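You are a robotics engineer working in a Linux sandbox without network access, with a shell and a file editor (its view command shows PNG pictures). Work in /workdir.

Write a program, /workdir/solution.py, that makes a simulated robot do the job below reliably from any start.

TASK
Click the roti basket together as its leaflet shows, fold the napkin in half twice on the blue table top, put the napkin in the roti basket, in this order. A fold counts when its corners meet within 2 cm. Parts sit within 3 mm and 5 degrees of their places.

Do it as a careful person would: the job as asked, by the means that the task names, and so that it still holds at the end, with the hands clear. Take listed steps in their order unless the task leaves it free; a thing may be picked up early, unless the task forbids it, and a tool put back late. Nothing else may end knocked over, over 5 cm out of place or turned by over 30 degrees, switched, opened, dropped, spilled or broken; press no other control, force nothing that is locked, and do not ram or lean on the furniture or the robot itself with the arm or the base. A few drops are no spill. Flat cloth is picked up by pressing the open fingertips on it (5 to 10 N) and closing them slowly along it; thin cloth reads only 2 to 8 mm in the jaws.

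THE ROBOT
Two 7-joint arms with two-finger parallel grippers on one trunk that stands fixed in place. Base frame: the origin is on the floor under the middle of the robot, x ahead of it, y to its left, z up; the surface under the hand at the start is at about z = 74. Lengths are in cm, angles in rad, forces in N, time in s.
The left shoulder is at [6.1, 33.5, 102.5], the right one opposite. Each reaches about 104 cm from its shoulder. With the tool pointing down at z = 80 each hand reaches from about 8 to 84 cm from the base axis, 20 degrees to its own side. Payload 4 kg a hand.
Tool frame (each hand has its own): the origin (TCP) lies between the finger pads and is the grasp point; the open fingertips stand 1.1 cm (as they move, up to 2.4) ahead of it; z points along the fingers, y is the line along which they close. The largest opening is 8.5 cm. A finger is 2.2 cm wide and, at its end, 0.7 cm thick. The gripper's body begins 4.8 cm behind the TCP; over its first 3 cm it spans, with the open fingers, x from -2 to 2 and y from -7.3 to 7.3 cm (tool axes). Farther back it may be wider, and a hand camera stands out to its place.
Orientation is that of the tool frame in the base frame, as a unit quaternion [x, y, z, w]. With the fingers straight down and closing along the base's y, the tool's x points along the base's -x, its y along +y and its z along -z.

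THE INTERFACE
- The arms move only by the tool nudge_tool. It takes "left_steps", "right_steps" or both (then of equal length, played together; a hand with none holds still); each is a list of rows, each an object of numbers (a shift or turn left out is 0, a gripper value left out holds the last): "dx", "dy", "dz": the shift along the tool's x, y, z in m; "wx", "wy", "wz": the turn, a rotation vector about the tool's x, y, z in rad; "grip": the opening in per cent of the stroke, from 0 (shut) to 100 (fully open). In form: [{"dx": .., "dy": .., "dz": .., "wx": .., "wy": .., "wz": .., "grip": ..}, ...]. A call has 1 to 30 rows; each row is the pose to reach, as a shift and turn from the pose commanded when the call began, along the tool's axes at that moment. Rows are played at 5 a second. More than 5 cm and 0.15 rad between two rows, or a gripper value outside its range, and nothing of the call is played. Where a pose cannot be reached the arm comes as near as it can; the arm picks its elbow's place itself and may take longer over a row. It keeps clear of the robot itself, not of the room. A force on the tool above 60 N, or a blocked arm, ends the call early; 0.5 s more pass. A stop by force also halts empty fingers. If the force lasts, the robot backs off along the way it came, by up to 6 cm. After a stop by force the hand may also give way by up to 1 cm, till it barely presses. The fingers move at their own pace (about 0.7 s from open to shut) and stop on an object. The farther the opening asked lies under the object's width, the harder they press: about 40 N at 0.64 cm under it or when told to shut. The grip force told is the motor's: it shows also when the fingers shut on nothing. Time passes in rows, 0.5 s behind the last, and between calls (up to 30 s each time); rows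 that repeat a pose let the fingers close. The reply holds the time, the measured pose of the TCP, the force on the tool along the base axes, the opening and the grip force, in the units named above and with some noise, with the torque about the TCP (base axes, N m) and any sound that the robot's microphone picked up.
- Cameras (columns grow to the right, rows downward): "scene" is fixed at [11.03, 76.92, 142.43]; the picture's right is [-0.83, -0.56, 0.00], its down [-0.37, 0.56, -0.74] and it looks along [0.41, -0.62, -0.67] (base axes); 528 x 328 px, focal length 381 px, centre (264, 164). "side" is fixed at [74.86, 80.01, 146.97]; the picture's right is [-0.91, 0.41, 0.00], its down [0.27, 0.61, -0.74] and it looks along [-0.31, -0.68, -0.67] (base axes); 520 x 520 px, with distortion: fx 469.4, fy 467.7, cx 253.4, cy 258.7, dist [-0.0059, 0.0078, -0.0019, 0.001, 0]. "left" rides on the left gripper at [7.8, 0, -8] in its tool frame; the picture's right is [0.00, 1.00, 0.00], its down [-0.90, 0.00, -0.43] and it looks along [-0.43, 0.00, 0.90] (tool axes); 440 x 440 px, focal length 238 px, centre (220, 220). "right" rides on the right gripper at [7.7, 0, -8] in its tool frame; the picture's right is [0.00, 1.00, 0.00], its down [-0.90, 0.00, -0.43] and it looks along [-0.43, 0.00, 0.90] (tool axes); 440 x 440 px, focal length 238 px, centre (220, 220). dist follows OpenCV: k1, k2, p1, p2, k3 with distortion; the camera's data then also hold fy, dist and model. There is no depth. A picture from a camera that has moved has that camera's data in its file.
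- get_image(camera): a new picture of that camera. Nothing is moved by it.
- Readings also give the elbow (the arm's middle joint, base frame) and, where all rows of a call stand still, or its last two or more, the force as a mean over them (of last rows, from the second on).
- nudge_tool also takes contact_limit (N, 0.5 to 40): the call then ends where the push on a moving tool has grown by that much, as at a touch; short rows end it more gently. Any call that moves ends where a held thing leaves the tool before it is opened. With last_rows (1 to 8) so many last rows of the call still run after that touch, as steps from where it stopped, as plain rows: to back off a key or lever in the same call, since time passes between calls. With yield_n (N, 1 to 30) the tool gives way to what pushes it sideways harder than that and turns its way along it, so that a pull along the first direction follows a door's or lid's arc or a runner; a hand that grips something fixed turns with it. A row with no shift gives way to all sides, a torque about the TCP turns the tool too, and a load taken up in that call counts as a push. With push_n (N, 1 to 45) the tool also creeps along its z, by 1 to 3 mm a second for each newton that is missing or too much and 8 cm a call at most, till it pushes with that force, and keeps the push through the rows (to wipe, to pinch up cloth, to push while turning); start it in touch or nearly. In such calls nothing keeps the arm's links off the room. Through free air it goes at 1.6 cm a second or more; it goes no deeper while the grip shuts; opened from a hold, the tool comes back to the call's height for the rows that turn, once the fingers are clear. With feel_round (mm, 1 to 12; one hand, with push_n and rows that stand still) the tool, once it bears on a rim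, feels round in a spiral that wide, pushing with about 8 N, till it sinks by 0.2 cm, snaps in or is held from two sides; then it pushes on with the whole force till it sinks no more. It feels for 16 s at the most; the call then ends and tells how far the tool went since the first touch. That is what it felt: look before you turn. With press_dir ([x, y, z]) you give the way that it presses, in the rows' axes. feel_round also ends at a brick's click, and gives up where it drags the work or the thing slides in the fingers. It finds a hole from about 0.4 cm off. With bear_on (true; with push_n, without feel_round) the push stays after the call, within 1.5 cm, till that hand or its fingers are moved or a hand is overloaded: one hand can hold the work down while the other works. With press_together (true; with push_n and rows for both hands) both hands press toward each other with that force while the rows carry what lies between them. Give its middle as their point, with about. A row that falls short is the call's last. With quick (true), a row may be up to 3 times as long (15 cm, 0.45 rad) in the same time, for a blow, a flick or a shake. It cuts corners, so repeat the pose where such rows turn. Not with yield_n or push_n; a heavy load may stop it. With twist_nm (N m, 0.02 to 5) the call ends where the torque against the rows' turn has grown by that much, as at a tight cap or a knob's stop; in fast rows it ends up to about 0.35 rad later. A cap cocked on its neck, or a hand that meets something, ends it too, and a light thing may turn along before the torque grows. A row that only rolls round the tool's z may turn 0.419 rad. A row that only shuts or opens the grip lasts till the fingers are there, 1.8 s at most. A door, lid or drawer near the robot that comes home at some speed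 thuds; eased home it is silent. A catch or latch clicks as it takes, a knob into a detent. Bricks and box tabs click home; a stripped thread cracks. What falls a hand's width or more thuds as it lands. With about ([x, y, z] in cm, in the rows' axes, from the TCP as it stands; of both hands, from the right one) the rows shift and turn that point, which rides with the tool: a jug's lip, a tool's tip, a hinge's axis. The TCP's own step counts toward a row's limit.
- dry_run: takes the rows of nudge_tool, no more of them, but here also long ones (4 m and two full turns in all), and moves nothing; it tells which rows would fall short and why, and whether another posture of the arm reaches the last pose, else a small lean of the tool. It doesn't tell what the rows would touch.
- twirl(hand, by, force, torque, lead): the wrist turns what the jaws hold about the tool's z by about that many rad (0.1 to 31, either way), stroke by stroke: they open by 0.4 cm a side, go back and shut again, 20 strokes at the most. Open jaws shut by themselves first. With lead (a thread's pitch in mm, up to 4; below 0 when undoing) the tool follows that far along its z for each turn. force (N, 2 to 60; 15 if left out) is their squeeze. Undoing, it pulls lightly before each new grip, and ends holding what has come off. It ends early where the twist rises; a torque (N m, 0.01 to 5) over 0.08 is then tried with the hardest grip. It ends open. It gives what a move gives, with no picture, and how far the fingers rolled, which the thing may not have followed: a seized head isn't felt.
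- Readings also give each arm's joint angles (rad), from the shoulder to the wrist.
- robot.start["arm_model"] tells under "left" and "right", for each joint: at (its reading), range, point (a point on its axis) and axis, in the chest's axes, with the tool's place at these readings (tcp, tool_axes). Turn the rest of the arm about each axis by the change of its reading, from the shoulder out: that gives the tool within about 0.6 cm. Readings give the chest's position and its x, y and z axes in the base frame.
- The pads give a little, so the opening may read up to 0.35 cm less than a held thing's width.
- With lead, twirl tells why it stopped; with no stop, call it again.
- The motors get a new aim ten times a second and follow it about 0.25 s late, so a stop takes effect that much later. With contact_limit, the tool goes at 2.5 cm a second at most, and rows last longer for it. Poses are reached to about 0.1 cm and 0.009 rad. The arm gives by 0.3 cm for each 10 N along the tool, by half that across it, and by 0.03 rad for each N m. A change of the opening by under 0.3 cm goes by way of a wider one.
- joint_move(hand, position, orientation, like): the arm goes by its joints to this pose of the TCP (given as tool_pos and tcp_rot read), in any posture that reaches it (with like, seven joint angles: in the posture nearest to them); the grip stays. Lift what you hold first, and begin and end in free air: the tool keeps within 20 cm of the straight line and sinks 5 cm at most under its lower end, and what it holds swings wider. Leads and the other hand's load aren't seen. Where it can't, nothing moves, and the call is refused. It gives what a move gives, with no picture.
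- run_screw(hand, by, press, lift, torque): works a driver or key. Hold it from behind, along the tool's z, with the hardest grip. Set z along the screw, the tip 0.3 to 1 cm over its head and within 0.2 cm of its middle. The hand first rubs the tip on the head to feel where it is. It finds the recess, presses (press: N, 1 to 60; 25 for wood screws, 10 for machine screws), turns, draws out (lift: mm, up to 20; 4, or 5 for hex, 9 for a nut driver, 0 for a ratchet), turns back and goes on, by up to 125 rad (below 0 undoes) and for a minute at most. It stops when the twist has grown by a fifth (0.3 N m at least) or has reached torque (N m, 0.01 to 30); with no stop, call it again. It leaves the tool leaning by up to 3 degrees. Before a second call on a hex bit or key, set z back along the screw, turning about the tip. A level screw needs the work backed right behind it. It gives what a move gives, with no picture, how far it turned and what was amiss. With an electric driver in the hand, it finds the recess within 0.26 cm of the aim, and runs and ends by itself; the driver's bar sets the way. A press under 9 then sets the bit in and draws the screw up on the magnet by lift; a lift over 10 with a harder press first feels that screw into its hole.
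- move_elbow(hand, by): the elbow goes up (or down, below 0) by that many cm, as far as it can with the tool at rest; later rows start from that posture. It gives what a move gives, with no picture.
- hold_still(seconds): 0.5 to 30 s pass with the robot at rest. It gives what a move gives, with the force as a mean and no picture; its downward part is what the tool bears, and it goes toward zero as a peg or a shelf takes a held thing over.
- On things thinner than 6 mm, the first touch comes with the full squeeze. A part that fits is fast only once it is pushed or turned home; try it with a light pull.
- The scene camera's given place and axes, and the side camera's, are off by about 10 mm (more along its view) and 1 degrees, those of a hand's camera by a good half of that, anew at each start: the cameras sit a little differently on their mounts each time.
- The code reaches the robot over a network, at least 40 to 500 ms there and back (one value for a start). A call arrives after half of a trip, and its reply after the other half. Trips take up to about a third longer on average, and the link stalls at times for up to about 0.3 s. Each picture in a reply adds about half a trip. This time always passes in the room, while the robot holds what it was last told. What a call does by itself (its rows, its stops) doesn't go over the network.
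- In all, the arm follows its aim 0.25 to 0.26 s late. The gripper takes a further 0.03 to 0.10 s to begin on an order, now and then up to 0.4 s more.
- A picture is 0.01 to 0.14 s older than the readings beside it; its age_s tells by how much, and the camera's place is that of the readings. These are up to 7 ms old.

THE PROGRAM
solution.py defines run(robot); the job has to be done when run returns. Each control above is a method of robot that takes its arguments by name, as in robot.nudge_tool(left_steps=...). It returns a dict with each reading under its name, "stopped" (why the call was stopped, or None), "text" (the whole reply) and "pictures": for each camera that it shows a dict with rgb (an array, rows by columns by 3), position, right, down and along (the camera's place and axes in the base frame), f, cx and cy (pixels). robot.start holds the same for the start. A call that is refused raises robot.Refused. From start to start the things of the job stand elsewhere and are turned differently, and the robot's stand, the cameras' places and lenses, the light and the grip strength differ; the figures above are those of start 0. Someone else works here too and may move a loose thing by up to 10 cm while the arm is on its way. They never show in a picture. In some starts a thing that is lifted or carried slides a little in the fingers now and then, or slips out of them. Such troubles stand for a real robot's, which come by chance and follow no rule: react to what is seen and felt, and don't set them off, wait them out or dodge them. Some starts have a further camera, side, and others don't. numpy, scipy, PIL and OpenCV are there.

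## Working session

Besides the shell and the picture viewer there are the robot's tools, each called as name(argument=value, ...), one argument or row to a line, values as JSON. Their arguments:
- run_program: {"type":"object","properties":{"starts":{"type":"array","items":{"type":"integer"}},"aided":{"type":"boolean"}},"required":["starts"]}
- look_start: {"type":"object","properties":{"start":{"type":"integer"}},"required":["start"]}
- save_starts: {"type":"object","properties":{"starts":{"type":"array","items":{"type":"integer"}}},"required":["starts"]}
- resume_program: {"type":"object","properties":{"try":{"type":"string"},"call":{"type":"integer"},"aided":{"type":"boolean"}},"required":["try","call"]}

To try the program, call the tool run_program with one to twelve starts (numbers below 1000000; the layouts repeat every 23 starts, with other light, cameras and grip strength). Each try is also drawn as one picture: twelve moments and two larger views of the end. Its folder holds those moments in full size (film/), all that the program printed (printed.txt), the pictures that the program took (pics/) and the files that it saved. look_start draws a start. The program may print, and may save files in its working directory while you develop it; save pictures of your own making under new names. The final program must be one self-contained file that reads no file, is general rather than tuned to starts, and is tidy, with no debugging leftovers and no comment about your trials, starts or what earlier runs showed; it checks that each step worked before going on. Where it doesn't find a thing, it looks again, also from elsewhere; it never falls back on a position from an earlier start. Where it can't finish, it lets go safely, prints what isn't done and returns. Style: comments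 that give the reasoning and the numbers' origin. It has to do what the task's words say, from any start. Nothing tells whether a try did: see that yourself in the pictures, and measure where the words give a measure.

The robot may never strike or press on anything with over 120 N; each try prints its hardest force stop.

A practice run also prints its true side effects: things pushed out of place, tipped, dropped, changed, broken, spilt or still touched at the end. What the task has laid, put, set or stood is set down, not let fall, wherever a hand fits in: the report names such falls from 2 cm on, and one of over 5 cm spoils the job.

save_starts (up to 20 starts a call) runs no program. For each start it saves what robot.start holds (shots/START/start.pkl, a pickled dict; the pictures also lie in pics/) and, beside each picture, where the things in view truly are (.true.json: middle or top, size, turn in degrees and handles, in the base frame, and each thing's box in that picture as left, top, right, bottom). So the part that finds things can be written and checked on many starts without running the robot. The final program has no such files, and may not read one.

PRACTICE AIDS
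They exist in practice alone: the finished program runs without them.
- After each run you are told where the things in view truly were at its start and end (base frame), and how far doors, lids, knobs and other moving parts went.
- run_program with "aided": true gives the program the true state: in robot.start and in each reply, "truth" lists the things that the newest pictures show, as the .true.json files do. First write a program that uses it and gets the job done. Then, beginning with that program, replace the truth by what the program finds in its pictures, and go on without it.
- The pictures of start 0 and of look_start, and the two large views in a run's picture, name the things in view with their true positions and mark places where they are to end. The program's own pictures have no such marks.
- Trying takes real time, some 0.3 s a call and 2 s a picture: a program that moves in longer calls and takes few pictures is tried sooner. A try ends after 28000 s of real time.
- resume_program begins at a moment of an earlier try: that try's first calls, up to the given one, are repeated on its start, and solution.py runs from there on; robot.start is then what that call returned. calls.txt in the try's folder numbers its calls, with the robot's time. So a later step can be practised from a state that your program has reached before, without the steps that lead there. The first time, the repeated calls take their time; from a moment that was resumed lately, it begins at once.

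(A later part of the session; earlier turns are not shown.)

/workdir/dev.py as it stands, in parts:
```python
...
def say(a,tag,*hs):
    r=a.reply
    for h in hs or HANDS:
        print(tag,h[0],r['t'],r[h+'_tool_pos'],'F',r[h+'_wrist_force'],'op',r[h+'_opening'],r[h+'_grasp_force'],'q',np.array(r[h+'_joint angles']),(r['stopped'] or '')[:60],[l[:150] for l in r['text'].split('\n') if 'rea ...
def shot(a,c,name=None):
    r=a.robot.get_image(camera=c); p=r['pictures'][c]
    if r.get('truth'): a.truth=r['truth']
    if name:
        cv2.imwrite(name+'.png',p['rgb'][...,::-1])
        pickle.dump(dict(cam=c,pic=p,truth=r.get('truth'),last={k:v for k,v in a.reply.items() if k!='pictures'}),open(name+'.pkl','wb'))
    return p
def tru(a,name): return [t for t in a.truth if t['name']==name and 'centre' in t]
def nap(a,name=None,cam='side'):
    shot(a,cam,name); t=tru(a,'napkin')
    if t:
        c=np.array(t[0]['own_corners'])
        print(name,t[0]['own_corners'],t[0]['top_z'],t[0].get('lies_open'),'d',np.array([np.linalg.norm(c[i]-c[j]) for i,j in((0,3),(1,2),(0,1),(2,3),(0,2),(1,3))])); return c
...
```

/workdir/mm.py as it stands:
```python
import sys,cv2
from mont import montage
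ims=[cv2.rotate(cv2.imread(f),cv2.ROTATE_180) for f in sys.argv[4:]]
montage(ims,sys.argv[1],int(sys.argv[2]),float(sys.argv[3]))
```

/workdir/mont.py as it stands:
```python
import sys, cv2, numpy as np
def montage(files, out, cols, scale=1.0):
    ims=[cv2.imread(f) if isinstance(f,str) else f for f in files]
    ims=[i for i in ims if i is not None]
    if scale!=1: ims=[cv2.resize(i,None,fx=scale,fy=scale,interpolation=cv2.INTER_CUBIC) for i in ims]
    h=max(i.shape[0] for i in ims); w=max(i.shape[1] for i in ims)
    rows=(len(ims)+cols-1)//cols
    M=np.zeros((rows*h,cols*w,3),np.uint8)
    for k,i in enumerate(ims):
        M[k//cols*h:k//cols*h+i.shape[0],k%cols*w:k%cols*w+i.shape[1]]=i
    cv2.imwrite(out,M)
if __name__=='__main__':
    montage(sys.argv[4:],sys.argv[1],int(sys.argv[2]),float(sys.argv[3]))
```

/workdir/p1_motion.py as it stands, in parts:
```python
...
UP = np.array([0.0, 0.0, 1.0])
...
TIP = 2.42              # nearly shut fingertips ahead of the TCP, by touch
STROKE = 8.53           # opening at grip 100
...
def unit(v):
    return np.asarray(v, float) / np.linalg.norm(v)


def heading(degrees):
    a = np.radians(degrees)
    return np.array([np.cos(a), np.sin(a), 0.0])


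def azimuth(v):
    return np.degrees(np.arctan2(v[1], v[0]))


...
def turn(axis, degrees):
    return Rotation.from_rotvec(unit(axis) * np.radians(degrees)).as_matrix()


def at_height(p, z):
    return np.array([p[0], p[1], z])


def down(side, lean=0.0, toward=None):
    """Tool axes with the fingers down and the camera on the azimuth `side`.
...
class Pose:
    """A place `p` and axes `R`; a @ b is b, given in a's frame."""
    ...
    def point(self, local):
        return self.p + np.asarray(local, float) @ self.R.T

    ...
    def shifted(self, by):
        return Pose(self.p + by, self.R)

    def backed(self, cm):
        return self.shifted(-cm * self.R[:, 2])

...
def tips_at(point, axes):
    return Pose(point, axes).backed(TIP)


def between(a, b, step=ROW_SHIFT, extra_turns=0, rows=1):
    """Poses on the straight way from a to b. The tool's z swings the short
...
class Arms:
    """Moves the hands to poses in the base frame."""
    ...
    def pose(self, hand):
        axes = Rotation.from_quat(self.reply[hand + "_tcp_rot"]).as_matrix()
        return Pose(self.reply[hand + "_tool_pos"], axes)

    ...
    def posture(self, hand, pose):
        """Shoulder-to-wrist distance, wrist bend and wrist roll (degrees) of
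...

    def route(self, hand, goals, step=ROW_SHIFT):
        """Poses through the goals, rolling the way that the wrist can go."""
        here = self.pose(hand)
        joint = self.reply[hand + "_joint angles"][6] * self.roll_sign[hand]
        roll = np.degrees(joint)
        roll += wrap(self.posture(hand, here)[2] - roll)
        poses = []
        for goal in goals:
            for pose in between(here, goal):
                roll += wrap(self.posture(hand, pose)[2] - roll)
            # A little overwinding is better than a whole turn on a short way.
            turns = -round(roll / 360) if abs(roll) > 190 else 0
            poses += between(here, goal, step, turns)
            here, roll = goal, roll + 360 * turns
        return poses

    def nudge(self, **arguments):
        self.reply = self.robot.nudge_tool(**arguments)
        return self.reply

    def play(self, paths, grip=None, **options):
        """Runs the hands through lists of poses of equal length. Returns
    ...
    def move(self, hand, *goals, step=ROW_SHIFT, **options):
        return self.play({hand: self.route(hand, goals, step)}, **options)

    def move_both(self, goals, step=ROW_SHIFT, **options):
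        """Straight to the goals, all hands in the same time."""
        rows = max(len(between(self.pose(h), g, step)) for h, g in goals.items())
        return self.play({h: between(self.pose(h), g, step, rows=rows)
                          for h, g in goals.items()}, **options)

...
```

```bash
cd /workdir
python - <<'EOF'
s=open('p1_motion.py').read()
s=s.replace('''    def route(self''','''    def unwind(self, hand, pose):
        """Goes by the joints to a pose in free air, ending elbow up."""
        span, bend, roll = self.posture(hand, pose)
        way = azimuth(pose.backed(self.hand_length).p - self.shoulder[hand])
        sign = self.roll_sign[hand]
        like = np.radians([-sign * way, 35, 0, 75, 0, bend, sign * roll])
        self.reply = self.robot.joint_move(
            hand=hand, position=pose.p.tolist(), like=like.tolist(),
            orientation=Rotation.from_matrix(pose.R).as_quat().tolist())

    def route(self''')
open('p1_motion.py','w').write(s)
EOF
cat > c2.py <<'EOF'
def pinch(a,S,W,F=7,n=10):
    T={h:p.shifted(0.7*UP) for h,p in S.items()}
    ok=a.move_both(T,step=2,grip=W); a.move_both(T)
    if not ok: say(a,'short False',*S)
    a.nudge(**{h+'_steps':[{}]*7 for h in S},push_n=F)
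    rows=[{}]*2+[{'grip':x} for x in np.linspace(W/STROKE*100,0,n)]+[{'grip':0}]
    a.nudge(**{h+'_steps':rows for h in S},push_n=F); say(a,'pinched',*S)
def lay(a,S,d,shift,H=18.0,run=21.0,tag='',rel=0):
    if len(S)==2:
        h0,h1=S; u=unit(S[h1].p-S[h0].p); S={h0:S[h0].shifted(0.1*u),h1:S[h1].shifted(-0.1*u)}
    ok=a.play({h:[p.shifted(shift*f+H*f*UP) for f in np.linspace(0.05,1,16)] for h,p in S.items()}); say(a,f'up {ok}',*S)
    if tag: nap(a,'hang'+tag)
    ok=a.play({h:[p.shifted(shift+d*run*f+(H+(0.6-H)*f)*UP) for f in np.linspace(0.03,1,21)] for h,p in S.items()}); say(a,f'dn {ok}',*S)
    if tag: nap(a,'laid'+tag)
    release(a,S,d,rel)
def release(a,S,d,rel):
    E={h:a.pose(h) for h in S}
    a.play({h:[E[h]]*3 for h in S},grip=2.1)
    far=(4,1.5)[rel]
    a.play({h:[E[h].shifted(d*far*f+2.5*f*UP) for f in np.linspace(0.1,1,8)]+[E[h].shifted(d*far+(2.5+6*f)*UP) for f in np.linspace(0.3,1,3)] for h in S})
def main(robot,k):
    a=Arms(robot)
    V=[(2.7,3.3,4.4,7,12,10,0),(2.7,3.3,4.0,7,12,10,0),(2.7,3.3,4.4,10,12,10,1),(2.7,3.3,4.4,5,12,10,1),
       (2.0,3.3,4.4,7,10,10,0),(3.3,3.3,4.4,7,14,10,1),(1.5,2.7,4.4,7,6,10,0),(2.7,3.3,4.7,7,12,10,1),
       (2.7,3.3,4.4,7,12,5,0),(2.7,3.3,4.2,7,12,7,1),(2.0,3.0,3.7,7,8,10,0),(1.0,3.3,4.2,7,7,10,1)][k%12]
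    NI,IN,W2,F2,L,n,rel=V; print('variant',k,V)
    a.unwind('left',Pose([48,18,98],down(60))); a.unwind('right',Pose([48,-22,98],down(-60))); say(a,'unwound')
    A,B,C,D=nap(a)
    ml,mr=(A+D)/2,(B+C)/2; u=unit(at_height(ml-mr,0)); yaw=azimuth(u)
    S={'left':tips_at(ml-3*u,down(yaw)),'right':tips_at(mr+3*u,down(yaw+180))}
    a.move_both({h:S[h].shifted(5*UP) for h in S},grip=4.4)
    pinch(a,S,4.4,n=7)
    lay(a,S,heading(180),np.array([8.,0,0]))
    c=nap(a,'f1')
    e=c.mean(0); u=unit(at_height(c[0]+c[3]-c[1]-c[2],0)); v=np.cross(u,UP); yaw=azimuth(v)
    S={'right':tips_at(e-(15-NI)*v+0.15*UP,down(yaw+180,-L)),'left':tips_at(e-IN*v+0.15*UP,down(yaw,-L))}
    a.move('left',Pose([56,22,86],S['left'].R))
    for h in S: a.move(h,S[h].shifted(5*UP),grip=W2); say(a,'over',h)
    pinch(a,S,W2,F2,n); nap(a,'pin2'); shot(a,'left','n2')
    lay(a,S,-u,u*15,tag='2',rel=rel); c=nap(a,'f2')
    t=tru(a,'napkin')[0]; K=np.array(t['corners']); m=K.mean(0); m[2]=74.1
    ext=lambda d:np.sort((K-m)@d)[2:].mean()
    cu=ext(-u); print('ext',cu,ext(-v),ext(v),ext(u))
    ins=(1.5,1.0,0.5)[k%3]; W3=(5,4.4,4)[k%3]; print('repinch',ins,W3)
    S={h:p.shifted(u*((m-p.p)@u-cu+ins)) for h,p in S.items()}
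    a.move_both({h:S[h].shifted(5*UP) for h in S},grip=W3)
    pinch(a,S,W3,7,7); nap(a,'pin3'); shot(a,'left','n3')
    lay(a,S,-u,u*21,H=20,run=19,tag='3',rel=1)
    a.move('right',Pose([40,-20,92],down(-150))); a.move('left',Pose([53,0,90],down(0)),grip=8.5); c=nap(a,'f3','left')
EOF
cat p1_motion.py dev.py c2.py > solution.py; python -c "import solution"
```

```text
(no output)
```

run_program(
  starts=[0,23,46,69,92,115,138,161,184,207,230,253],
  aided=true,
)

```text
start 0: the program ran to its end; ended at 132 s after 46 calls; force stops 0; side effects: none; picture: runs/017_start0/film.png
truly, at the start (base frame, cm): roti basket middle [57.6, -37.9, 76.2], turned -93.0 degrees; steam grid middle [49.2, 22.5, 74.8], turned 91.0 degrees; steam grid middle [48.7, 42.1, 74.8], turned 159.0 degrees; basket handle middle [68.0, 33.8, 77.2], turned -90.0 degrees; rim trim middle [43.7, -29.8, 74.6], turned -89.0 degrees; basket handle middle [68.0, 26.8, 77.2], turned -90.0 degrees; rim trim middle [74.8, -32.1, 74.6], turned -77.0 degrees; napkin middle [57.6, -2.8, 74.0], its own corners [[41.2, 12.2, 74.1], [42.6, -18.0, 74.1], [73.0, -17.3, 74.2], [71.6, 13.0, 74.1]], 100% lying open; blue table top top [70.0, -6.7, 74.0], turned -90.0 degrees; roti basket top [57.6, -37.9, 75.2], turned -93.0 degrees; roti basket leaflet middle [86.2, 4.4, 87.3], turned -90.0 degrees
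truly, at the end (base frame, cm): roti basket middle [57.6, -37.9, 76.2], turned -93.0 degrees; steam grid middle [49.2, 22.5, 74.8], turned 91.0 degrees; steam grid middle [48.7, 42.1, 74.8], turned 159.0 degrees; basket handle middle [68.0, 33.8, 77.2], turned -90.0 degrees; rim trim middle [43.7, -29.8, 74.6], turned -89.0 degrees; basket handle middle [68.0, 26.8, 77.2], turned -90.0 degrees; rim trim middle [74.8, -32.1, 74.6], turned -77.0 degrees; napkin middle [46.1, -1.0, 75.0], its own corners [[38.7, 10.5, 74.1], [43.0, 3.9, 74.1], [57.3, 3.4, 74.1], [55.9, 5.2, 74.1]], 34% lying open; blue table top top [70.0, -6.7, 74.0], turned -90.0 degrees; roti basket top [57.6, -37.9, 75.2], turned -93.0 degrees; roti basket leaflet middle [86.2, 4.4, 87.3], turned -90.0 degrees

start 23: the program ran to its end; ended at 116 s after 46 calls; force stops 0; side effects: none; picture: runs/017_start23/film.png
truly, at the start (base frame, cm): roti basket middle [57.6, -37.9, 76.2], turned -93.0 degrees; steam grid middle [49.2, 22.5, 74.8], turned 91.0 degrees; steam grid middle [48.7, 42.1, 74.8], turned 159.0 degrees; basket handle middle [68.0, 33.8, 77.2], turned -90.0 degrees; rim trim middle [43.7, -29.8, 74.6], turned -89.0 degrees; basket handle middle [68.0, 26.8, 77.2], turned -90.0 degrees; rim trim middle [74.8, -32.1, 74.6], turned -77.0 degrees; napkin middle [57.6, -2.8, 74.0], its own corners [[41.2, 12.2, 74.1], [42.6, -18.0, 74.1], [73.0, -17.3, 74.2], [71.6, 13.0, 74.1]], 100% lying open; blue table top top [70.0, -6.7, 74.0], turned -90.0 degrees; roti basket top [57.6, -37.9, 75.2], turned -93.0 degrees; roti basket leaflet middle [86.2, 4.4, 87.3], turned -90.0 degrees
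truly, at the end (base frame, cm): roti basket middle [57.6, -37.9, 76.2], turned -93.0 degrees; steam grid middle [49.2, 22.5, 74.8], turned 91.0 degrees; steam grid middle [48.7, 42.1, 74.8], turned 159.0 degrees; basket handle middle [68.0, 33.8, 77.2], turned -90.0 degrees; rim trim middle [43.7, -29.8, 74.6], turned -89.0 degrees; basket handle middle [68.0, 26.8, 77.2], turned -90.0 degrees; rim trim middle [74.8, -32.1, 74.6], turned -77.0 degrees; napkin middle [48.9, -2.3, 74.6], its own corners [[51.0, 8.7, 74.1], [53.1, 6.1, 74.2], [58.7, 2.2, 74.1], [55.0, 5.1, 74.1]], 31% lying open; blue table top top [70.0, -6.7, 74.0], turned -90.0 degrees; roti basket top [57.6, -37.9, 75.2], turned -93.0 degrees; roti basket leaflet middle [86.2, 4.4, 87.3], turned -90.0 degrees

start 46: the program ran to its end; ended at 120 s after 46 calls; force stops 0; side effects: none; picture: runs/017_start46/film.png
truly, at the start (base frame, cm): roti basket middle [57.6, -37.9, 76.2], turned -93.0 degrees; steam grid middle [49.2, 22.5, 74.8], turned 91.0 degrees; steam grid middle [48.7, 42.1, 74.8], turned 159.0 degrees; basket handle middle [68.0, 33.8, 77.2], turned -90.0 degrees; rim trim middle [43.7, -29.8, 74.6], turned -89.0 degrees; basket handle middle [68.0, 26.8, 77.2], turned -90.0 degrees; rim trim middle [74.8, -32.1, 74.6], turned -77.0 degrees; napkin middle [57.6, -2.8, 74.0], its own corners [[41.2, 12.2, 74.1], [42.6, -18.0, 74.1], [73.0, -17.3, 74.2], [71.6, 13.0, 74.1]], 100% lying open; blue table top top [70.0, -6.7, 74.0], turned -90.0 degrees; roti basket top [57.6, -37.9, 75.2], turned -93.0 degrees
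truly, at the end (base frame, cm): roti basket middle [57.6, -37.9, 76.2], turned -93.0 degrees; steam grid middle [49.2, 22.5, 74.8], turned 91.0 degrees; steam grid middle [48.7, 42.1, 74.8], turned 159.0 degrees; basket handle middle [68.0, 33.8, 77.2], turned -90.0 degrees; rim trim middle [43.7, -29.8, 74.6], turned -89.0 degrees; basket handle middle [68.0, 26.8, 77.2], turned -90.0 degrees; rim trim middle [74.8, -32.1, 74.6], turned -77.0 degrees; napkin middle [49.4, -2.1, 74.4], its own corners [[54.9, 6.6, 74.2], [55.6, 6.3, 74.2], [56.0, 5.7, 74.1], [55.2, 5.3, 74.5]], 27% lying open; blue table top top [70.0, -6.7, 74.0], turned -90.0 degrees; roti basket top [57.6, -37.9, 75.2], turned -93.0 degrees; roti basket leaflet middle [86.2, 4.4, 87.3], turned -90.0 degrees

start 69: the program ran to its end; ended at 123 s after 46 calls; force stops 0; side effects: none; picture: runs/017_start69/film.png
truly, at the start (base frame, cm): roti basket middle [57.6, -37.9, 76.2], turned -93.0 degrees; steam grid middle [49.2, 22.5, 74.8], turned 91.0 degrees; steam grid middle [48.7, 42.1, 74.8], turned 159.0 degrees; basket handle middle [68.0, 33.8, 77.2], turned -90.0 degrees; rim trim middle [43.7, -29.8, 74.6], turned -89.0 degrees; basket handle middle [68.0, 26.8, 77.2], turned -90.0 degrees; rim trim middle [74.8, -32.1, 74.6], turned -77.0 degrees; napkin middle [57.6, -2.8, 74.0], its own corners [[41.2, 12.2, 74.1], [42.6, -18.0, 74.1], [73.0, -17.3, 74.2], [71.6, 13.0, 74.1]], 100% lying open; blue table top top [70.0, -6.7, 74.0], turned -90.0 degrees; roti basket top [57.6, -37.9, 75.2], turned -93.0 degrees; roti basket leaflet middle [86.2, 4.4, 87.3], turned -90.0 degrees
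truly, at the end (base frame, cm): roti basket middle [57.6, -37.9, 76.2], turned -93.0 degrees; steam grid middle [49.2, 22.5, 74.8], turned 91.0 degrees; steam grid middle [48.7, 42.1, 74.8], turned 159.0 degrees; basket handle middle [68.0, 33.8, 77.2], turned -90.0 degrees; rim trim middle [43.7, -29.8, 74.6], turned -89.0 degrees; basket handle middle [68.0, 26.8, 77.2], turned -90.0 degrees; rim trim middle [74.8, -32.1, 74.6], turned -77.0 degrees; napkin middle [48.1, -1.7, 74.5], its own corners [[51.8, 7.5, 74.2], [53.2, 7.4, 74.3], [54.1, 7.2, 74.1], [53.7, 5.5, 74.4]], 27% lying open; blue table top top [70.0, -6.7, 74.0], turned -90.0 degrees; roti basket top [57.6, -37.9, 75.2], turned -93.0 degrees; roti basket leaflet middle [86.2, 4.4, 87.3], turned -90.0 degrees

start 92: the program ran to its end; ended at 108 s after 46 calls; force stops 0; side effects: none; picture: runs/017_start92/film.png
truly, at the start (base frame, cm): roti basket middle [57.6, -37.9, 76.2], turned -93.0 degrees; steam grid middle [49.2, 22.5, 74.8], turned 91.0 degrees; steam grid middle [48.7, 42.1, 74.8], turned 159.0 degrees; basket handle middle [68.0, 33.8, 77.2], turned -90.0 degrees; rim trim middle [43.7, -29.8, 74.6], turned -89.0 degrees; basket handle middle [68.0, 26.8, 77.2], turned -90.0 degrees; rim trim middle [74.8, -32.1, 74.6], turned -77.0 degrees; napkin middle [57.6, -2.8, 74.0], its own corners [[41.2, 12.2, 74.1], [42.6, -18.0, 74.1], [73.0, -17.3, 74.2], [71.6, 13.0, 74.1]], 100% lying open; blue table top top [70.0, -6.7, 74.0], turned -90.0 degrees; roti basket top [57.6, -37.9, 75.2], turned -93.0 degrees
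truly, at the end (base frame, cm): roti basket middle [57.6, -37.9, 76.2], turned -93.0 degrees; steam grid middle [49.2, 22.5, 74.8], turned 91.0 degrees; steam grid middle [48.7, 42.1, 74.8], turned 159.0 degrees; basket handle middle [68.0, 33.8, 77.2], turned -90.0 degrees; rim trim middle [43.7, -29.8, 74.6], turned -89.0 degrees; basket handle middle [68.0, 26.8, 77.2], turned -90.0 degrees; rim trim middle [74.8, -32.1, 74.6], turned -77.0 degrees; napkin middle [49.7, -2.3, 74.7], its own corners [[54.3, 7.0, 74.3], [54.5, 6.7, 74.2], [54.6, 6.4, 74.1], [54.9, 5.7, 74.4]], 25% lying open; blue table top top [70.0, -6.7, 74.0], turned -90.0 degrees; roti basket top [57.6, -37.9, 75.2], turned -93.0 degrees; roti basket leaflet middle [86.2, 4.4, 87.3], turned -90.0 degrees

start 115: the program ran to its end; ended at 116 s after 47 calls; force stops 0; side effects: none; picture: runs/017_start115/film.png
truly, at the start (base frame, cm): roti basket middle [57.6, -37.9, 76.2], turned -93.0 degrees; steam grid middle [49.3, 22.5, 74.8], turned 91.0 degrees; steam grid middle [48.8, 42.1, 74.8], turned 159.0 degrees; basket handle middle [68.0, 33.7, 77.2], turned -90.0 degrees; rim trim middle [43.7, -29.9, 74.6], turned -89.0 degrees; basket handle middle [68.0, 26.8, 77.2], turned -90.0 degrees; rim trim middle [74.8, -32.1, 74.6], turned -77.0 degrees; napkin middle [57.6, -2.8, 74.0], its own corners [[41.3, 12.2, 74.1], [42.6, -18.1, 74.1], [73.0, -17.3, 74.2], [71.6, 12.9, 74.1]], 100% lying open; blue table top top [70.0, -6.7, 74.0], turned -90.0 degrees; roti basket top [57.6, -37.9, 75.2], turned -93.0 degrees
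truly, at the end (base frame, cm): roti basket middle [57.6, -37.9, 76.2], turned -93.0 degrees; steam grid middle [49.3, 22.5, 74.8], turned 91.0 degrees; steam grid middle [48.8, 42.1, 74.8], turned 159.0 degrees; basket handle middle [68.0, 33.7, 77.2], turned -90.0 degrees; rim trim middle [43.7, -29.9, 74.6], turned -89.0 degrees; basket handle middle [68.0, 26.8, 77.2], turned -90.0 degrees; rim trim middle [74.8, -32.1, 74.6], turned -77.0 degrees; napkin middle [52.0, 1.5, 75.0], its own corners [[64.3, 1.6, 74.1], [55.9, 11.3, 74.1], [56.7, 9.6, 74.1], [58.6, 3.3, 74.3]], 29% lying open; blue table top top [70.0, -6.7, 74.0], turned -90.0 degrees; roti basket top [57.6, -37.9, 75.2], turned -93.0 degrees; roti basket leaflet middle [86.2, 4.3, 87.3], turned -90.0 degrees

start 138: the program ran to its end; ended at 129 s after 46 calls; force stops 0; side effects: none; picture: runs/017_start138/film.png
truly, at the start (base frame, cm): roti basket middle [57.6, -37.9, 76.2], turned -93.0 degrees; steam grid middle [49.2, 22.5, 74.8], turned 91.0 degrees; steam grid middle [48.7, 42.1, 74.8], turned 159.0 degrees; basket handle middle [68.0, 33.8, 77.2], turned -90.0 degrees; rim trim middle [43.7, -29.8, 74.6], turned -89.0 degrees; basket handle middle [68.0, 26.8, 77.2], turned -90.0 degrees; rim trim middle [74.8, -32.1, 74.6], turned -77.0 degrees; napkin middle [57.6, -2.8, 74.0], its own corners [[41.2, 12.2, 74.1], [42.6, -18.0, 74.1], [73.0, -17.3, 74.2], [71.6, 13.0, 74.1]], 100% lying open; blue table top top [70.0, -6.7, 74.0], turned -90.0 degrees; roti basket top [57.6, -37.9, 75.2], turned -93.0 degrees; roti basket leaflet middle [86.2, 4.4, 87.3], turned -90.0 degrees
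truly, at the end (base frame, cm): roti basket middle [57.6, -37.9, 76.2], turned -93.0 degrees; steam grid middle [49.2, 22.5, 74.8], turned 91.0 degrees; steam grid middle [48.7, 42.1, 74.8], turned 159.0 degrees; basket handle middle [68.0, 33.8, 77.2], turned -90.0 degrees; rim trim middle [43.7, -29.8, 74.6], turned -89.0 degrees; basket handle middle [68.0, 26.8, 77.2], turned -90.0 degrees; rim trim middle [74.8, -32.1, 74.6], turned -77.0 degrees; napkin middle [50.7, -1.6, 74.8], its own corners [[59.1, 4.5, 74.1], [57.5, 4.3, 74.2], [55.5, 4.4, 74.1], [58.3, 5.0, 74.2]], 25% lying open; blue table top top [70.0, -6.7, 74.0], turned -90.0 degrees; roti basket top [57.6, -37.9, 75.2], turned -93.0 degrees; roti basket leaflet middle [86.2, 4.4, 87.3], turned -90.0 degrees

start 161: the program ran to its end; ended at 119 s after 46 calls; force stops 0; side effects: none; picture: runs/017_start161/film.png
truly, at the start (base frame, cm): roti basket middle [57.6, -37.9, 76.2], turned -93.0 degrees; steam grid middle [49.2, 22.5, 74.8], turned 91.0 degrees; steam grid middle [48.7, 42.1, 74.8], turned 159.0 degrees; basket handle middle [68.0, 33.8, 77.2], turned -90.0 degrees; rim trim middle [43.7, -29.8, 74.6], turned -89.0 degrees; basket handle middle [68.0, 26.8, 77.2], turned -90.0 degrees; rim trim middle [74.8, -32.1, 74.6], turned -77.0 degrees; napkin middle [57.6, -2.8, 74.0], its own corners [[41.2, 12.2, 74.1], [42.6, -18.0, 74.1], [73.0, -17.3, 74.2], [71.6, 13.0, 74.1]], 100% lying open; blue table top top [70.0, -6.7, 74.0], turned -90.0 degrees; roti basket top [57.6, -37.9, 75.2], turned -93.0 degrees
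truly, at the end (base frame, cm): roti basket middle [57.6, -37.9, 76.2], turned -93.0 degrees; steam grid middle [49.2, 22.5, 74.8], turned 91.0 degrees; steam grid middle [48.7, 42.1, 74.8], turned 159.0 degrees; basket handle middle [68.0, 33.8, 77.2], turned -90.0 degrees; rim trim middle [43.7, -29.8, 74.6], turned -89.0 degrees; basket handle middle [68.0, 26.8, 77.2], turned -90.0 degrees; rim trim middle [74.8, -32.1, 74.6], turned -77.0 degrees; napkin middle [49.7, -1.8, 74.7], its own corners [[55.1, 7.9, 74.1], [53.9, 7.4, 74.1], [54.5, 5.0, 74.1], [55.0, 6.2, 74.4]], 26% lying open; blue table top top [70.0, -6.7, 74.0], turned -90.0 degrees; roti basket top [57.6, -37.9, 75.2], turned -93.0 degrees; roti basket leaflet middle [86.2, 4.4, 87.3], turned -90.0 degrees

start 184: the program ran to its end; ended at 125 s after 46 calls; force stops 0; side effects: none; picture: runs/017_start184/film.png
truly, at the start (base frame, cm): roti basket middle [57.6, -37.9, 76.2], turned -93.0 degrees; steam grid middle [49.2, 22.5, 74.8], turned 91.0 degrees; steam grid middle [48.7, 42.1, 74.8], turned 159.0 degrees; basket handle middle [68.0, 33.8, 77.2], turned -90.0 degrees; rim trim middle [43.7, -29.8, 74.6], turned -89.0 degrees; basket handle middle [68.0, 26.8, 77.2], turned -90.0 degrees; rim trim middle [74.8, -32.1, 74.6], turned -77.0 degrees; napkin middle [57.6, -2.8, 74.0], its own corners [[41.2, 12.2, 74.1], [42.6, -18.0, 74.1], [73.0, -17.3, 74.2], [71.6, 13.0, 74.1]], 100% lying open; blue table top top [70.0, -6.7, 74.0], turned -90.0 degrees; roti basket top [57.6, -37.9, 75.2], turned -93.0 degrees; roti basket leaflet middle [86.2, 4.4, 87.3], turned -90.0 degrees
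truly, at the end (base frame, cm): roti basket middle [57.6, -37.9, 76.2], turned -93.0 degrees; steam grid middle [49.2, 22.5, 74.8], turned 91.0 degrees; steam grid middle [48.7, 42.1, 74.8], turned 159.0 degrees; basket handle middle [68.0, 33.8, 77.2], turned -90.0 degrees; rim trim middle [43.7, -29.8, 74.6], turned -89.0 degrees; basket handle middle [68.0, 26.8, 77.2], turned -90.0 degrees; rim trim middle [74.8, -32.1, 74.6], turned -77.0 degrees; napkin middle [48.3, -4.7, 74.4], its own corners [[53.5, 4.6, 74.3], [52.7, 4.1, 74.1], [53.9, 3.6, 74.1], [52.8, 4.2, 74.4]], 27% lying open; blue table top top [70.0, -6.7, 74.0], turned -90.0 degrees; roti basket top [57.6, -37.9, 75.2], turned -93.0 degrees; roti basket leaflet middle [86.2, 4.4, 87.3], turned -90.0 degrees

start 207: the program ran to its end; ended at 116 s after 46 calls; force stops 0; side effects: none; picture: runs/017_start207/film.png
truly, at the start (base frame, cm): roti basket middle [57.6, -37.9, 76.2], turned -93.0 degrees; steam grid middle [49.2, 22.5, 74.8], turned 91.0 degrees; steam grid middle [48.7, 42.1, 74.8], turned 159.0 degrees; basket handle middle [68.0, 33.8, 77.2], turned -90.0 degrees; rim trim middle [43.7, -29.8, 74.6], turned -89.0 degrees; basket handle middle [68.0, 26.8, 77.2], turned -90.0 degrees; rim trim middle [74.8, -32.1, 74.6], turned -77.0 degrees; napkin middle [57.6, -2.8, 74.0], its own corners [[41.2, 12.2, 74.1], [42.6, -18.0, 74.1], [73.0, -17.3, 74.2], [71.6, 13.0, 74.1]], 100% lying open; blue table top top [70.0, -6.7, 74.0], turned -90.0 degrees; roti basket top [57.6, -37.9, 75.2], turned -93.0 degrees; roti basket leaflet middle [86.2, 4.4, 87.3], turned -90.0 degrees
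truly, at the end (base frame, cm): roti basket middle [57.6, -37.9, 76.2], turned -93.0 degrees; steam grid middle [49.2, 22.5, 74.8], turned 91.0 degrees; steam grid middle [48.7, 42.1, 74.8], turned 159.0 degrees; basket handle middle [68.0, 33.8, 77.2], turned -90.0 degrees; rim trim middle [43.7, -29.8, 74.6], turned -89.0 degrees; basket handle middle [68.0, 26.8, 77.2], turned -90.0 degrees; rim trim middle [74.8, -32.1, 74.6], turned -77.0 degrees; napkin middle [44.8, -0.6, 74.7], its own corners [[32.9, 4.6, 69.3], [38.4, 6.8, 74.1], [52.1, 8.9, 74.1], [58.2, 5.2, 74.1]], 37% lying open; blue table top top [70.0, -6.7, 74.0], turned -90.0 degrees; roti basket top [57.6, -37.9, 75.2], turned -93.0 degrees; roti basket leaflet middle [86.2, 4.4, 87.3], turned -90.0 degrees

start 230: the program ran to its end; ended at 122 s after 47 calls; force stops 0; side effects: none; picture: runs/017_start230/film.png
truly, at the start (base frame, cm): roti basket middle [57.6, -37.9, 76.2], turned -93.0 degrees; steam grid middle [49.2, 22.5, 74.8], turned 91.0 degrees; steam grid middle [48.7, 42.1, 74.8], turned 159.0 degrees; basket handle middle [68.0, 33.8, 77.2], turned -90.0 degrees; rim trim middle [43.7, -29.8, 74.6], turned -89.0 degrees; basket handle middle [68.0, 26.8, 77.2], turned -90.0 degrees; rim trim middle [74.8, -32.1, 74.6], turned -77.0 degrees; napkin middle [57.6, -2.8, 74.0], its own corners [[41.2, 12.2, 74.1], [42.6, -18.0, 74.1], [73.0, -17.3, 74.2], [71.6, 13.0, 74.1]], 100% lying open; blue table top top [70.0, -6.7, 74.0], turned -90.0 degrees; roti basket top [57.6, -37.9, 75.2], turned -93.0 degrees; roti basket leaflet middle [86.2, 4.4, 87.3], turned -90.0 degrees
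truly, at the end (base frame, cm): roti basket middle [57.6, -37.9, 76.2], turned -93.0 degrees; steam grid middle [49.2, 22.5, 74.8], turned 91.0 degrees; steam grid middle [48.7, 42.1, 74.8], turned 159.0 degrees; basket handle middle [68.0, 33.8, 77.2], turned -90.0 degrees; rim trim middle [43.7, -29.8, 74.6], turned -89.0 degrees; basket handle middle [68.0, 26.8, 77.2], turned -90.0 degrees; rim trim middle [74.8, -32.1, 74.6], turned -77.0 degrees; napkin middle [50.7, -1.9, 74.7], its own corners [[58.0, 6.3, 74.1], [56.1, 6.1, 74.1], [58.3, -0.2, 74.1], [56.3, 5.2, 74.3]], 26% lying open; blue table top top [70.0, -6.7, 74.0], turned -90.0 degrees; roti basket top [57.6, -37.9, 75.2], turned -93.0 degrees; roti basket leaflet middle [86.2, 4.4, 87.3], turned -90.0 degrees

start 253: the program ran to its end; ended at 117 s after 46 calls; force stops 0; side effects: none; picture: runs/017_start253/film.png
truly, at the start (base frame, cm): roti basket middle [57.6, -37.9, 76.2], turned -93.0 degrees; steam grid middle [49.2, 22.5, 74.8], turned 91.0 degrees; steam grid middle [48.7, 42.1, 74.8], turned 159.0 degrees; basket handle middle [68.0, 33.8, 77.2], turned -90.0 degrees; rim trim middle [43.7, -29.8, 74.6], turned -89.0 degrees; basket handle middle [68.0, 26.8, 77.2], turned -90.0 degrees; rim trim middle [74.8, -32.1, 74.6], turned -77.0 degrees; napkin middle [57.6, -2.8, 74.0], its own corners [[41.2, 12.2, 74.1], [42.6, -18.0, 74.1], [73.0, -17.3, 74.2], [71.6, 13.0, 74.1]], 100% lying open; blue table top top [70.0, -6.7, 74.0], turned -90.0 degrees; roti basket top [57.6, -37.9, 75.2], turned -93.0 degrees; roti basket leaflet middle [86.2, 4.4, 87.3], turned -90.0 degrees
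truly, at the end (base frame, cm): roti basket middle [57.6, -37.9, 76.2], turned -93.0 degrees; steam grid middle [49.2, 22.5, 74.8], turned 91.0 degrees; steam grid middle [48.7, 42.1, 74.8], turned 159.0 degrees; basket handle middle [68.0, 33.8, 77.2], turned -90.0 degrees; rim trim middle [43.7, -29.8, 74.6], turned -89.0 degrees; basket handle middle [68.0, 26.8, 77.2], turned -90.0 degrees; rim trim middle [74.8, -32.1, 74.6], turned -77.0 degrees; napkin middle [50.3, -1.1, 74.4], its own corners [[57.7, 7.0, 74.2], [56.4, 6.3, 74.2], [56.2, 5.8, 74.1], [56.8, 7.4, 74.4]], 26% lying open; blue table top top [70.0, -6.7, 74.0], turned -90.0 degrees; roti basket top [57.6, -37.9, 75.2], turned -93.0 degrees; roti basket leaflet middle [86.2, 4.4, 87.3], turned -90.0 degrees
```

```bash
cd /workdir; cat > cl.py <<'EOF'
import sys,re,ast,glob,numpy as np
np.set_printoptions(precision=1,suppress=True,linewidth=200,floatmode='fixed')
for d in sorted(glob.glob(f'runs/{sys.argv[1]}_*'),key=lambda s:int(s.split('start')[-1])):
    out=[];ops=[]
    for l in open(d+'/log.txt'):
        if l.startswith(('variant','repinch')): out.append(l.strip())
        elif 'False' in l or 'Error' in l: out.append(l[:20]+l[-130:].strip())
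        elif l.startswith('pinched'): ops.append(re.search(r'op (\S+)',l).group(1))
        else:
            m=re.match(r'(\w+) (\[\[.*\]\])',l)
            if m and m.group(1) not in('None',):
                c=np.array(ast.literal_eval(m.group(2))); n=m.group(1)
                if n=='f1': out.append(f'f1 {(c[3]-c[0])[:2]}{(c[2]-c[1])[:2]}')
                elif n.startswith('hang'): out.append(f'{n} z{c[:,2]-c[:,2].min()}')
                elif n.startswith('pin'): pass
                else: out.append(f'{n} %.1f'%max(np.linalg.norm(a-b) for a in c for b in c)+(str((c-c[3])[:3,:2]).replace('\n','') if n[0]=='f' else ''))
    print(re.sub(r' +',' ',' | '.join(out)),ops[2:])
EOF
python cl.py 017;  python mm.py v/m.png 6 0.58 $(for s in 0 23 46 69 92 115 138 161 184 207 230 253; do echo runs/017_start$s/n2.png runs/017_start$s/f3.png; done)
```

```text
variant 0 (2.7, 3.3, 4.4, 7, 12, 10, 0) | f1 [-0.4 -0.5][ 0.3 -0.3] | hang2 z[0.0 0.0 4.1 4.1] | laid2 16.3 | f2 16.4[[-13.0 6.1] [-11.7 -2.1] [ 1.4 -1.8]] | repinch 1.5 5 | hang3 z[0.0 0.3 7.3 6.0] | laid3 19.6 | f3 19.9[[-17.2 5.3] [-12.9 -1.3] [ 1.4 -1.8]] ['0.16', '0.18', '0.2', '0.35']
variant 1 (2.7, 3.3, 4.0, 7, 12, 10, 0) | f1 [-0.5 -0.4][ 0.3 -0.4] | hang2 z[0.0 0.5 4.5 4.0] | laid2 7.0 | f2 6.9[[-2.7 3.3] [-3.7 2.8] [ 1.7 -1.5]] | repinch 1.0 4.4 | hang3 z[0.0 0.2 4.0 4.0] | laid3 10.1 | f3 10.1[[-4.0 3.6] [-1.9 1.0] [ 3.7 -2.9]] ['0.67', '0.15', '0.27', '0.18']
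variant 2 (2.7, 3.3, 4.4, 10, 12, 10, 1) | f1 [-0.4 -0.3][ 0.4 -0.2] | hang2 z[0.5 0.0 0.3 0.7] | laid2 2.4 | f2 2.3[[ 1.0 0.2] [ 1.1 -0.8] [ 1.5 -1.7]] | repinch 0.5 4 | hang3 z[0.6 0.0 0.1 2.3] | laid3 1.8 | f3 1.4[[-0.3 1.3] [ 0.4 1.0] [ 0.8 0.4]] ['0.25', '0.26', '0.23', '0.32']
variant 3 (2.7, 3.3, 4.4, 5, 12, 10, 1) | f1 [-0.6 -0.4][ 0.2 -0.3] | hang2 z[0.1 0.0 0.4 0.3] | laid2 2.1 | f2 2.1[[ 0.5 -0.1] [ 1.3 -0.2] [ 1.9 -0.9]] | repinch 1.5 5 | hang3 z[0.5 0.3 0.0 2.9] | laid3 2.9 | f3 2.8[[-1.9 2.0] [-0.5 1.9] [ 0.4 1.7]] ['0.38', '0.48', '1.13', '0.85']
variant 4 (2.0, 3.3, 4.4, 7, 10, 10, 0) | f1 [-0.4 -0.4][ 0.3 -0.3] | hang2 z[0.0 0.4 0.4 0.3] | laid2 2.1 | f2 2.1[[ 0.7 -0.1] [ 0.3 -0.7] [-0.9 -1.4]] | repinch 1.0 4.4 | hang3 z[0.0 0.0 0.0 1.8] | laid3 1.6 | f3 1.4[[-0.6 1.3] [-0.4 1.0] [-0.3 0.7]] ['0.19', '0.36', '0.26', '0.29']
variant 5 (3.3, 3.3, 4.4, 7, 14, 10, 1) | f1 [-0.1 -0.7][ 1.6 -0.7] | up False r 72.9 [44.5, 0.0] op 0.0 33.0 q [ 0.24 0.94 -0.93 1.82 1.27 0.94 1.37] stopped in row 4 (right hand): the held thing left the tool; [] | up False l 72.9 [54., 1.4] op 0.21 40.8 q [ 0.38 1.1 -0.39 0.98 0.21 1.3 -0.72] stopped in row 4 (right hand): the held thing left the tool; [] | hang2 z[0.0 0.0 0.1 0.1] | laid2 5.2 | f2 5.2[[ 0.9 2.5] [-0.9 4.1] [ 2.4 0.1]] | repinch 0.5 4 | hang3 z[11.2 0.0 1.1 11.0] | laid3 12.9 | f3 12.8[[ 5.7 -1.7] [-2.7 8.0] [-1.9 6.3]] ['0.46', '0.56', '0.0', '0.28']
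variant 6 (1.5, 2.7, 4.4, 7, 6, 10, 0) | f1 [-0.3 -0.1][0.9 0.0] | hang2 z[0.0 0.2 0.2 0.1] | laid2 1.3 | f2 1.4[[ 0.5 -0.2] [-0.8 -0.6] [-0.3 -1.2]] | repinch 1.5 5 | hang3 z[1.0 0.8 0.0 1.2] | laid3 3.4 | f3 3.6[[ 0.8 -0.5] [-0.8 -0.7] [-2.8 -0.6]] ['0.38', '0.42', '0.6', '0.73']
variant 7 (2.7, 3.3, 4.7, 7, 12, 10, 1) | f1 [-0.5 -0.4][ 0.4 -0.2] | hang2 z[0.0 0.3 1.1 0.7] | laid2 4.4 | f2 4.7[[ 0.7 0.3] [-0.5 -0.4] [-2.9 -2.7]] | repinch 1.0 4.4 | hang3 z[0.0 0.1 1.5 1.7] | laid3 3.1 | f3 3.0[[ 0.1 1.7] [-1.1 1.2] [-0.5 -1.2]] ['0.6', '0.69', '0.74', '0.6']
variant 8 (2.7, 3.3, 4.4, 7, 12, 5, 0) | f1 [-0.5 -0.4][ 0.4 -0.3] | hang2 z[0.2 0.0 0.3 0.6] | laid2 1.9 | f2 1.9[[ 0.8 0.2] [ 0.1 -0.6] [ 1.2 -1.4]] | repinch 0.5 4 | hang3 z[0.1 0.0 0.3 0.7] | laid3 1.3 | f3 1.3[[ 0.7 0.4] [-0.1 -0.1] [ 1.1 -0.6]] ['0.31', '0.26', '0.49', '0.47']
variant 9 (2.7, 3.3, 4.2, 7, 12, 7, 1) | f1 [ 6.5 -2.3][ 0.7 -2.6] | hang2 z[0.0 0.0 2.3 5.3] | laid2 25.6 | f2 25.5[[-25.2 -0.1] [-18.1 1.1] [ -4.4 1.8]] | repinch 1.5 5 | hang3 z[0.8 0.0 1.3 6.7] | laid3 26.0 | f3 25.8[[-25.3 -0.6] [-19.8 1.6] [ -6.1 3.7]] ['0.23', '0.16', '0.84', '0.73']
variant 10 (2.0, 3.0, 3.7, 7, 8, 10, 0) | f1 [-0.4 -0.4][ 0.4 -0.3] | hang2 z[0.0 0.3 1.1 1.2] | laid2 5.8 | f2 5.6[[ 0.6 0.5] [-0.6 -0.1] [ 0.5 -5.1]] | repinch 1.0 4.4 | hang3 z[0.4 0.0 2.3 3.6] | laid3 6.7 | f3 6.7[[ 1.7 1.1] [-0.2 0.9] [ 2.0 -5.4]] ['0.24', '0.23', '0.85', '0.75']
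variant 11 (1.0, 3.3, 4.2, 7, 7, 10, 1) | f1 [-0.5 -0.2][ 0.6 -0.2] | hang2 z[0.0 0.4 0.5 0.4] | laid2 1.6 | f2 1.7[[ 0.6 0.0] [-0.2 -1.0] [ 0.5 -1.6]] | repinch 0.5 4 | hang3 z[0.5 0.5 0.0 0.3] | laid3 1.9 | f3 1.9[[ 0.9 -0.4] [-0.4 -1.1] [-0.6 -1.6]] ['0.47', '0.28', '0.76', '0.81']
```

View /workdir/v/m.png

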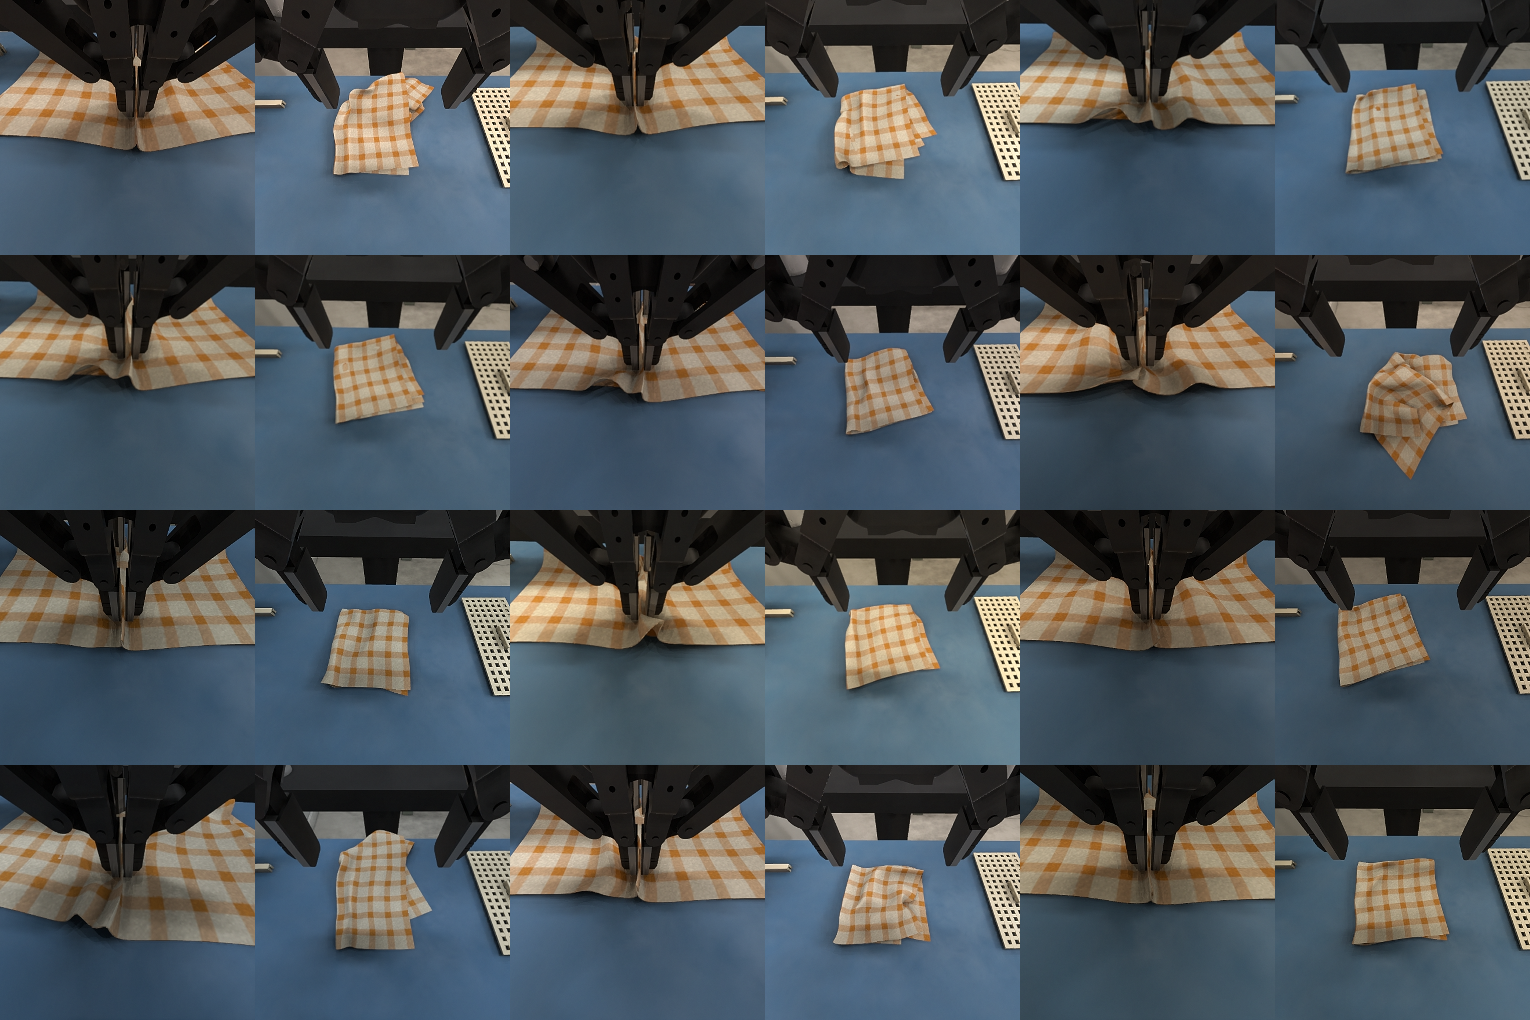

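```bash
cd /workdir
cat > c3.py <<'EOF'
def pinch(a,S,W,F=7,n=10):
    T={h:p.shifted(0.7*UP) for h,p in S.items()}
    ok=a.move_both(T,step=2,grip=W); a.move_both(T)
    if not ok: say(a,'short False',*S)
    a.nudge(**{h+'_steps':[{}]*7 for h in S},push_n=F)
    rows=[{}]*2+[{'grip':x} for x in np.linspace(W/STROKE*100,0,n)]+[{'grip':0}]
    a.nudge(**{h+'_steps':rows for h in S},push_n=F); say(a,'pinched',*S)
def lay(a,S,d,shift,prof,tag='',step=1.1):
    """prof: (travel, height, tilt) knots"""
    if len(S)==2:
        h0,h1=S; u=unit(S[h1].p-S[h0].p); S={h0:S[h0].shifted(0.1*u),h1:S[h1].shifted(-0.1*u)}
    def at(p,s,z,t): return tips_at(p.point([0,0,TIP])+shift+d*s+z*UP,turn(np.cross(UP,d),t)@p.R)
    ok=a.move_both({h:at(p,*prof[0]) for h,p in S.items()},step=1.6)
    if not ok: say(a,f'up {ok}',*S)
    if tag and tag[-1]=='0': nap(a,'hang'+tag)
    P={h:sum((between(at(p,*k0),at(p,*k1),rows=int(np.hypot(k1[0]-k0[0],k1[1]-k0[1])/step)+1) for k0,k1 in zip(prof,prof[1:])),[]) for h,p in S.items()}
    ok=a.play(P)
    if not ok: say(a,f'dn {ok}',*S)
    if tag: nap(a,'laid'+tag)
def release(a,S,d,far=3):
    E={h:a.pose(h) for h in S}
    a.play({h:[E[h]]*3 for h in S},grip=2.1)
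    a.play({h:[E[h].shifted(d*far*f+2.5*f*UP) for f in np.linspace(0.1,1,6)]+[E[h].shifted(d*far+(2.5+6*f)*UP) for f in np.linspace(0.3,1,3)] for h in S})
PROF={'lin':[(0,17,0),(21,0.6,0)],
      'brush':[(0,15.5,0),(8,11.5,0),(20,0.6,0),(23,0.6,0)],
      'tilt':[(0,15.5,0),(8,11.5,10),(20,1.0,25),(22,1.0,25)],
      'high':[(0,15.5,0),(6,11.5,0),(14,3,0),(24,3,0),(25,0.6,0)],
      'steep':[(0,15.5,0),(3,12,0),(14,0.6,0),(16,0.6,0)]}
def main(robot,k):
    a=Arms(robot); print('variant',k)
    a.unwind('left',Pose([48,18,98],down(60))); a.unwind('right',Pose([48,-22,98],down(-60)))
    A,B,C,D=nap(a)
    ml,mr=(A+D)/2,(B+C)/2; u=unit(at_height(ml-mr,0)); yaw=azimuth(u)
    S={'left':tips_at(ml-3*u,down(yaw)),'right':tips_at(mr+3*u,down(yaw+180))}
    a.move_both({h:S[h].shifted(5*UP) for h in S},grip=4.4)
    pinch(a,S,4.4,n=12); nap(a,'pin1')
    lay(a,S,heading(180),np.array([8.,0,0]),PROF['lin']); release(a,S,heading(180))
    c=nap(a,'f1'); NI,IN,L,W2=1.2,2.7,6,4.3
    e=c.mean(0); u=unit(at_height(c[0]+c[3]-c[1]-c[2],0)); v=np.cross(u,UP); yaw=azimuth(v)
    S={'right':tips_at(e-(15-NI)*v+0.15*UP,down(yaw+180,-L)),'left':tips_at(e-IN*v+0.15*UP,down(yaw,-L))}
    a.move('left',Pose([56,22,86],S['left'].R))
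    for h in S: a.move(h,S[h].shifted(5*UP),grip=W2)
    pinch(a,S,W2,(7,10)[k%2],12); nap(a,'pin2')
    names=['lin','brush','tilt','high']; names=names[k%4:]+names[:k%4]
    for i,n in enumerate(names): lay(a,S,-u,u*17,PROF[n],tag=f'2{n}{i}')
    release(a,S,-u); c=nap(a,'f2'); a.move('left',Pose([50,30,95],down(0)))
    t=tru(a,'napkin')[0]; K=np.array(t['corners']); m=K.mean(0); m[2]=74.1
    cu=np.sort((K-m)@-u)[2:].mean()
    ins,W3,off=[(0.5,4,0),(0.0,4,0),(0.5,4,2)][k%3]; print('repinch',ins,W3,off)
    S={'right':tips_at(m-u*(cu-ins)+v*off,down(yaw))}
    a.move('right',S['right'].shifted(5*UP),grip=W3)
    pinch(a,S,W3,7,10)
    names=['steep','brush','tilt']; names=names[k//3%3:]+names[:k//3%3]
    for i,n in enumerate(names): lay(a,S,-u,u*21,[(s,z*1.15,t*1.6) for s,z,t in PROF[n]],tag=f'3{n}{i}')
    release(a,S,-u,1)
    a.move('right',Pose([53,-3,90],down(0)),grip=8.5); c=nap(a,'f3','right')
EOF
cat p1_motion.py dev.py c3.py > solution.py; python -c "import solution"
```

```text
(no output)
```

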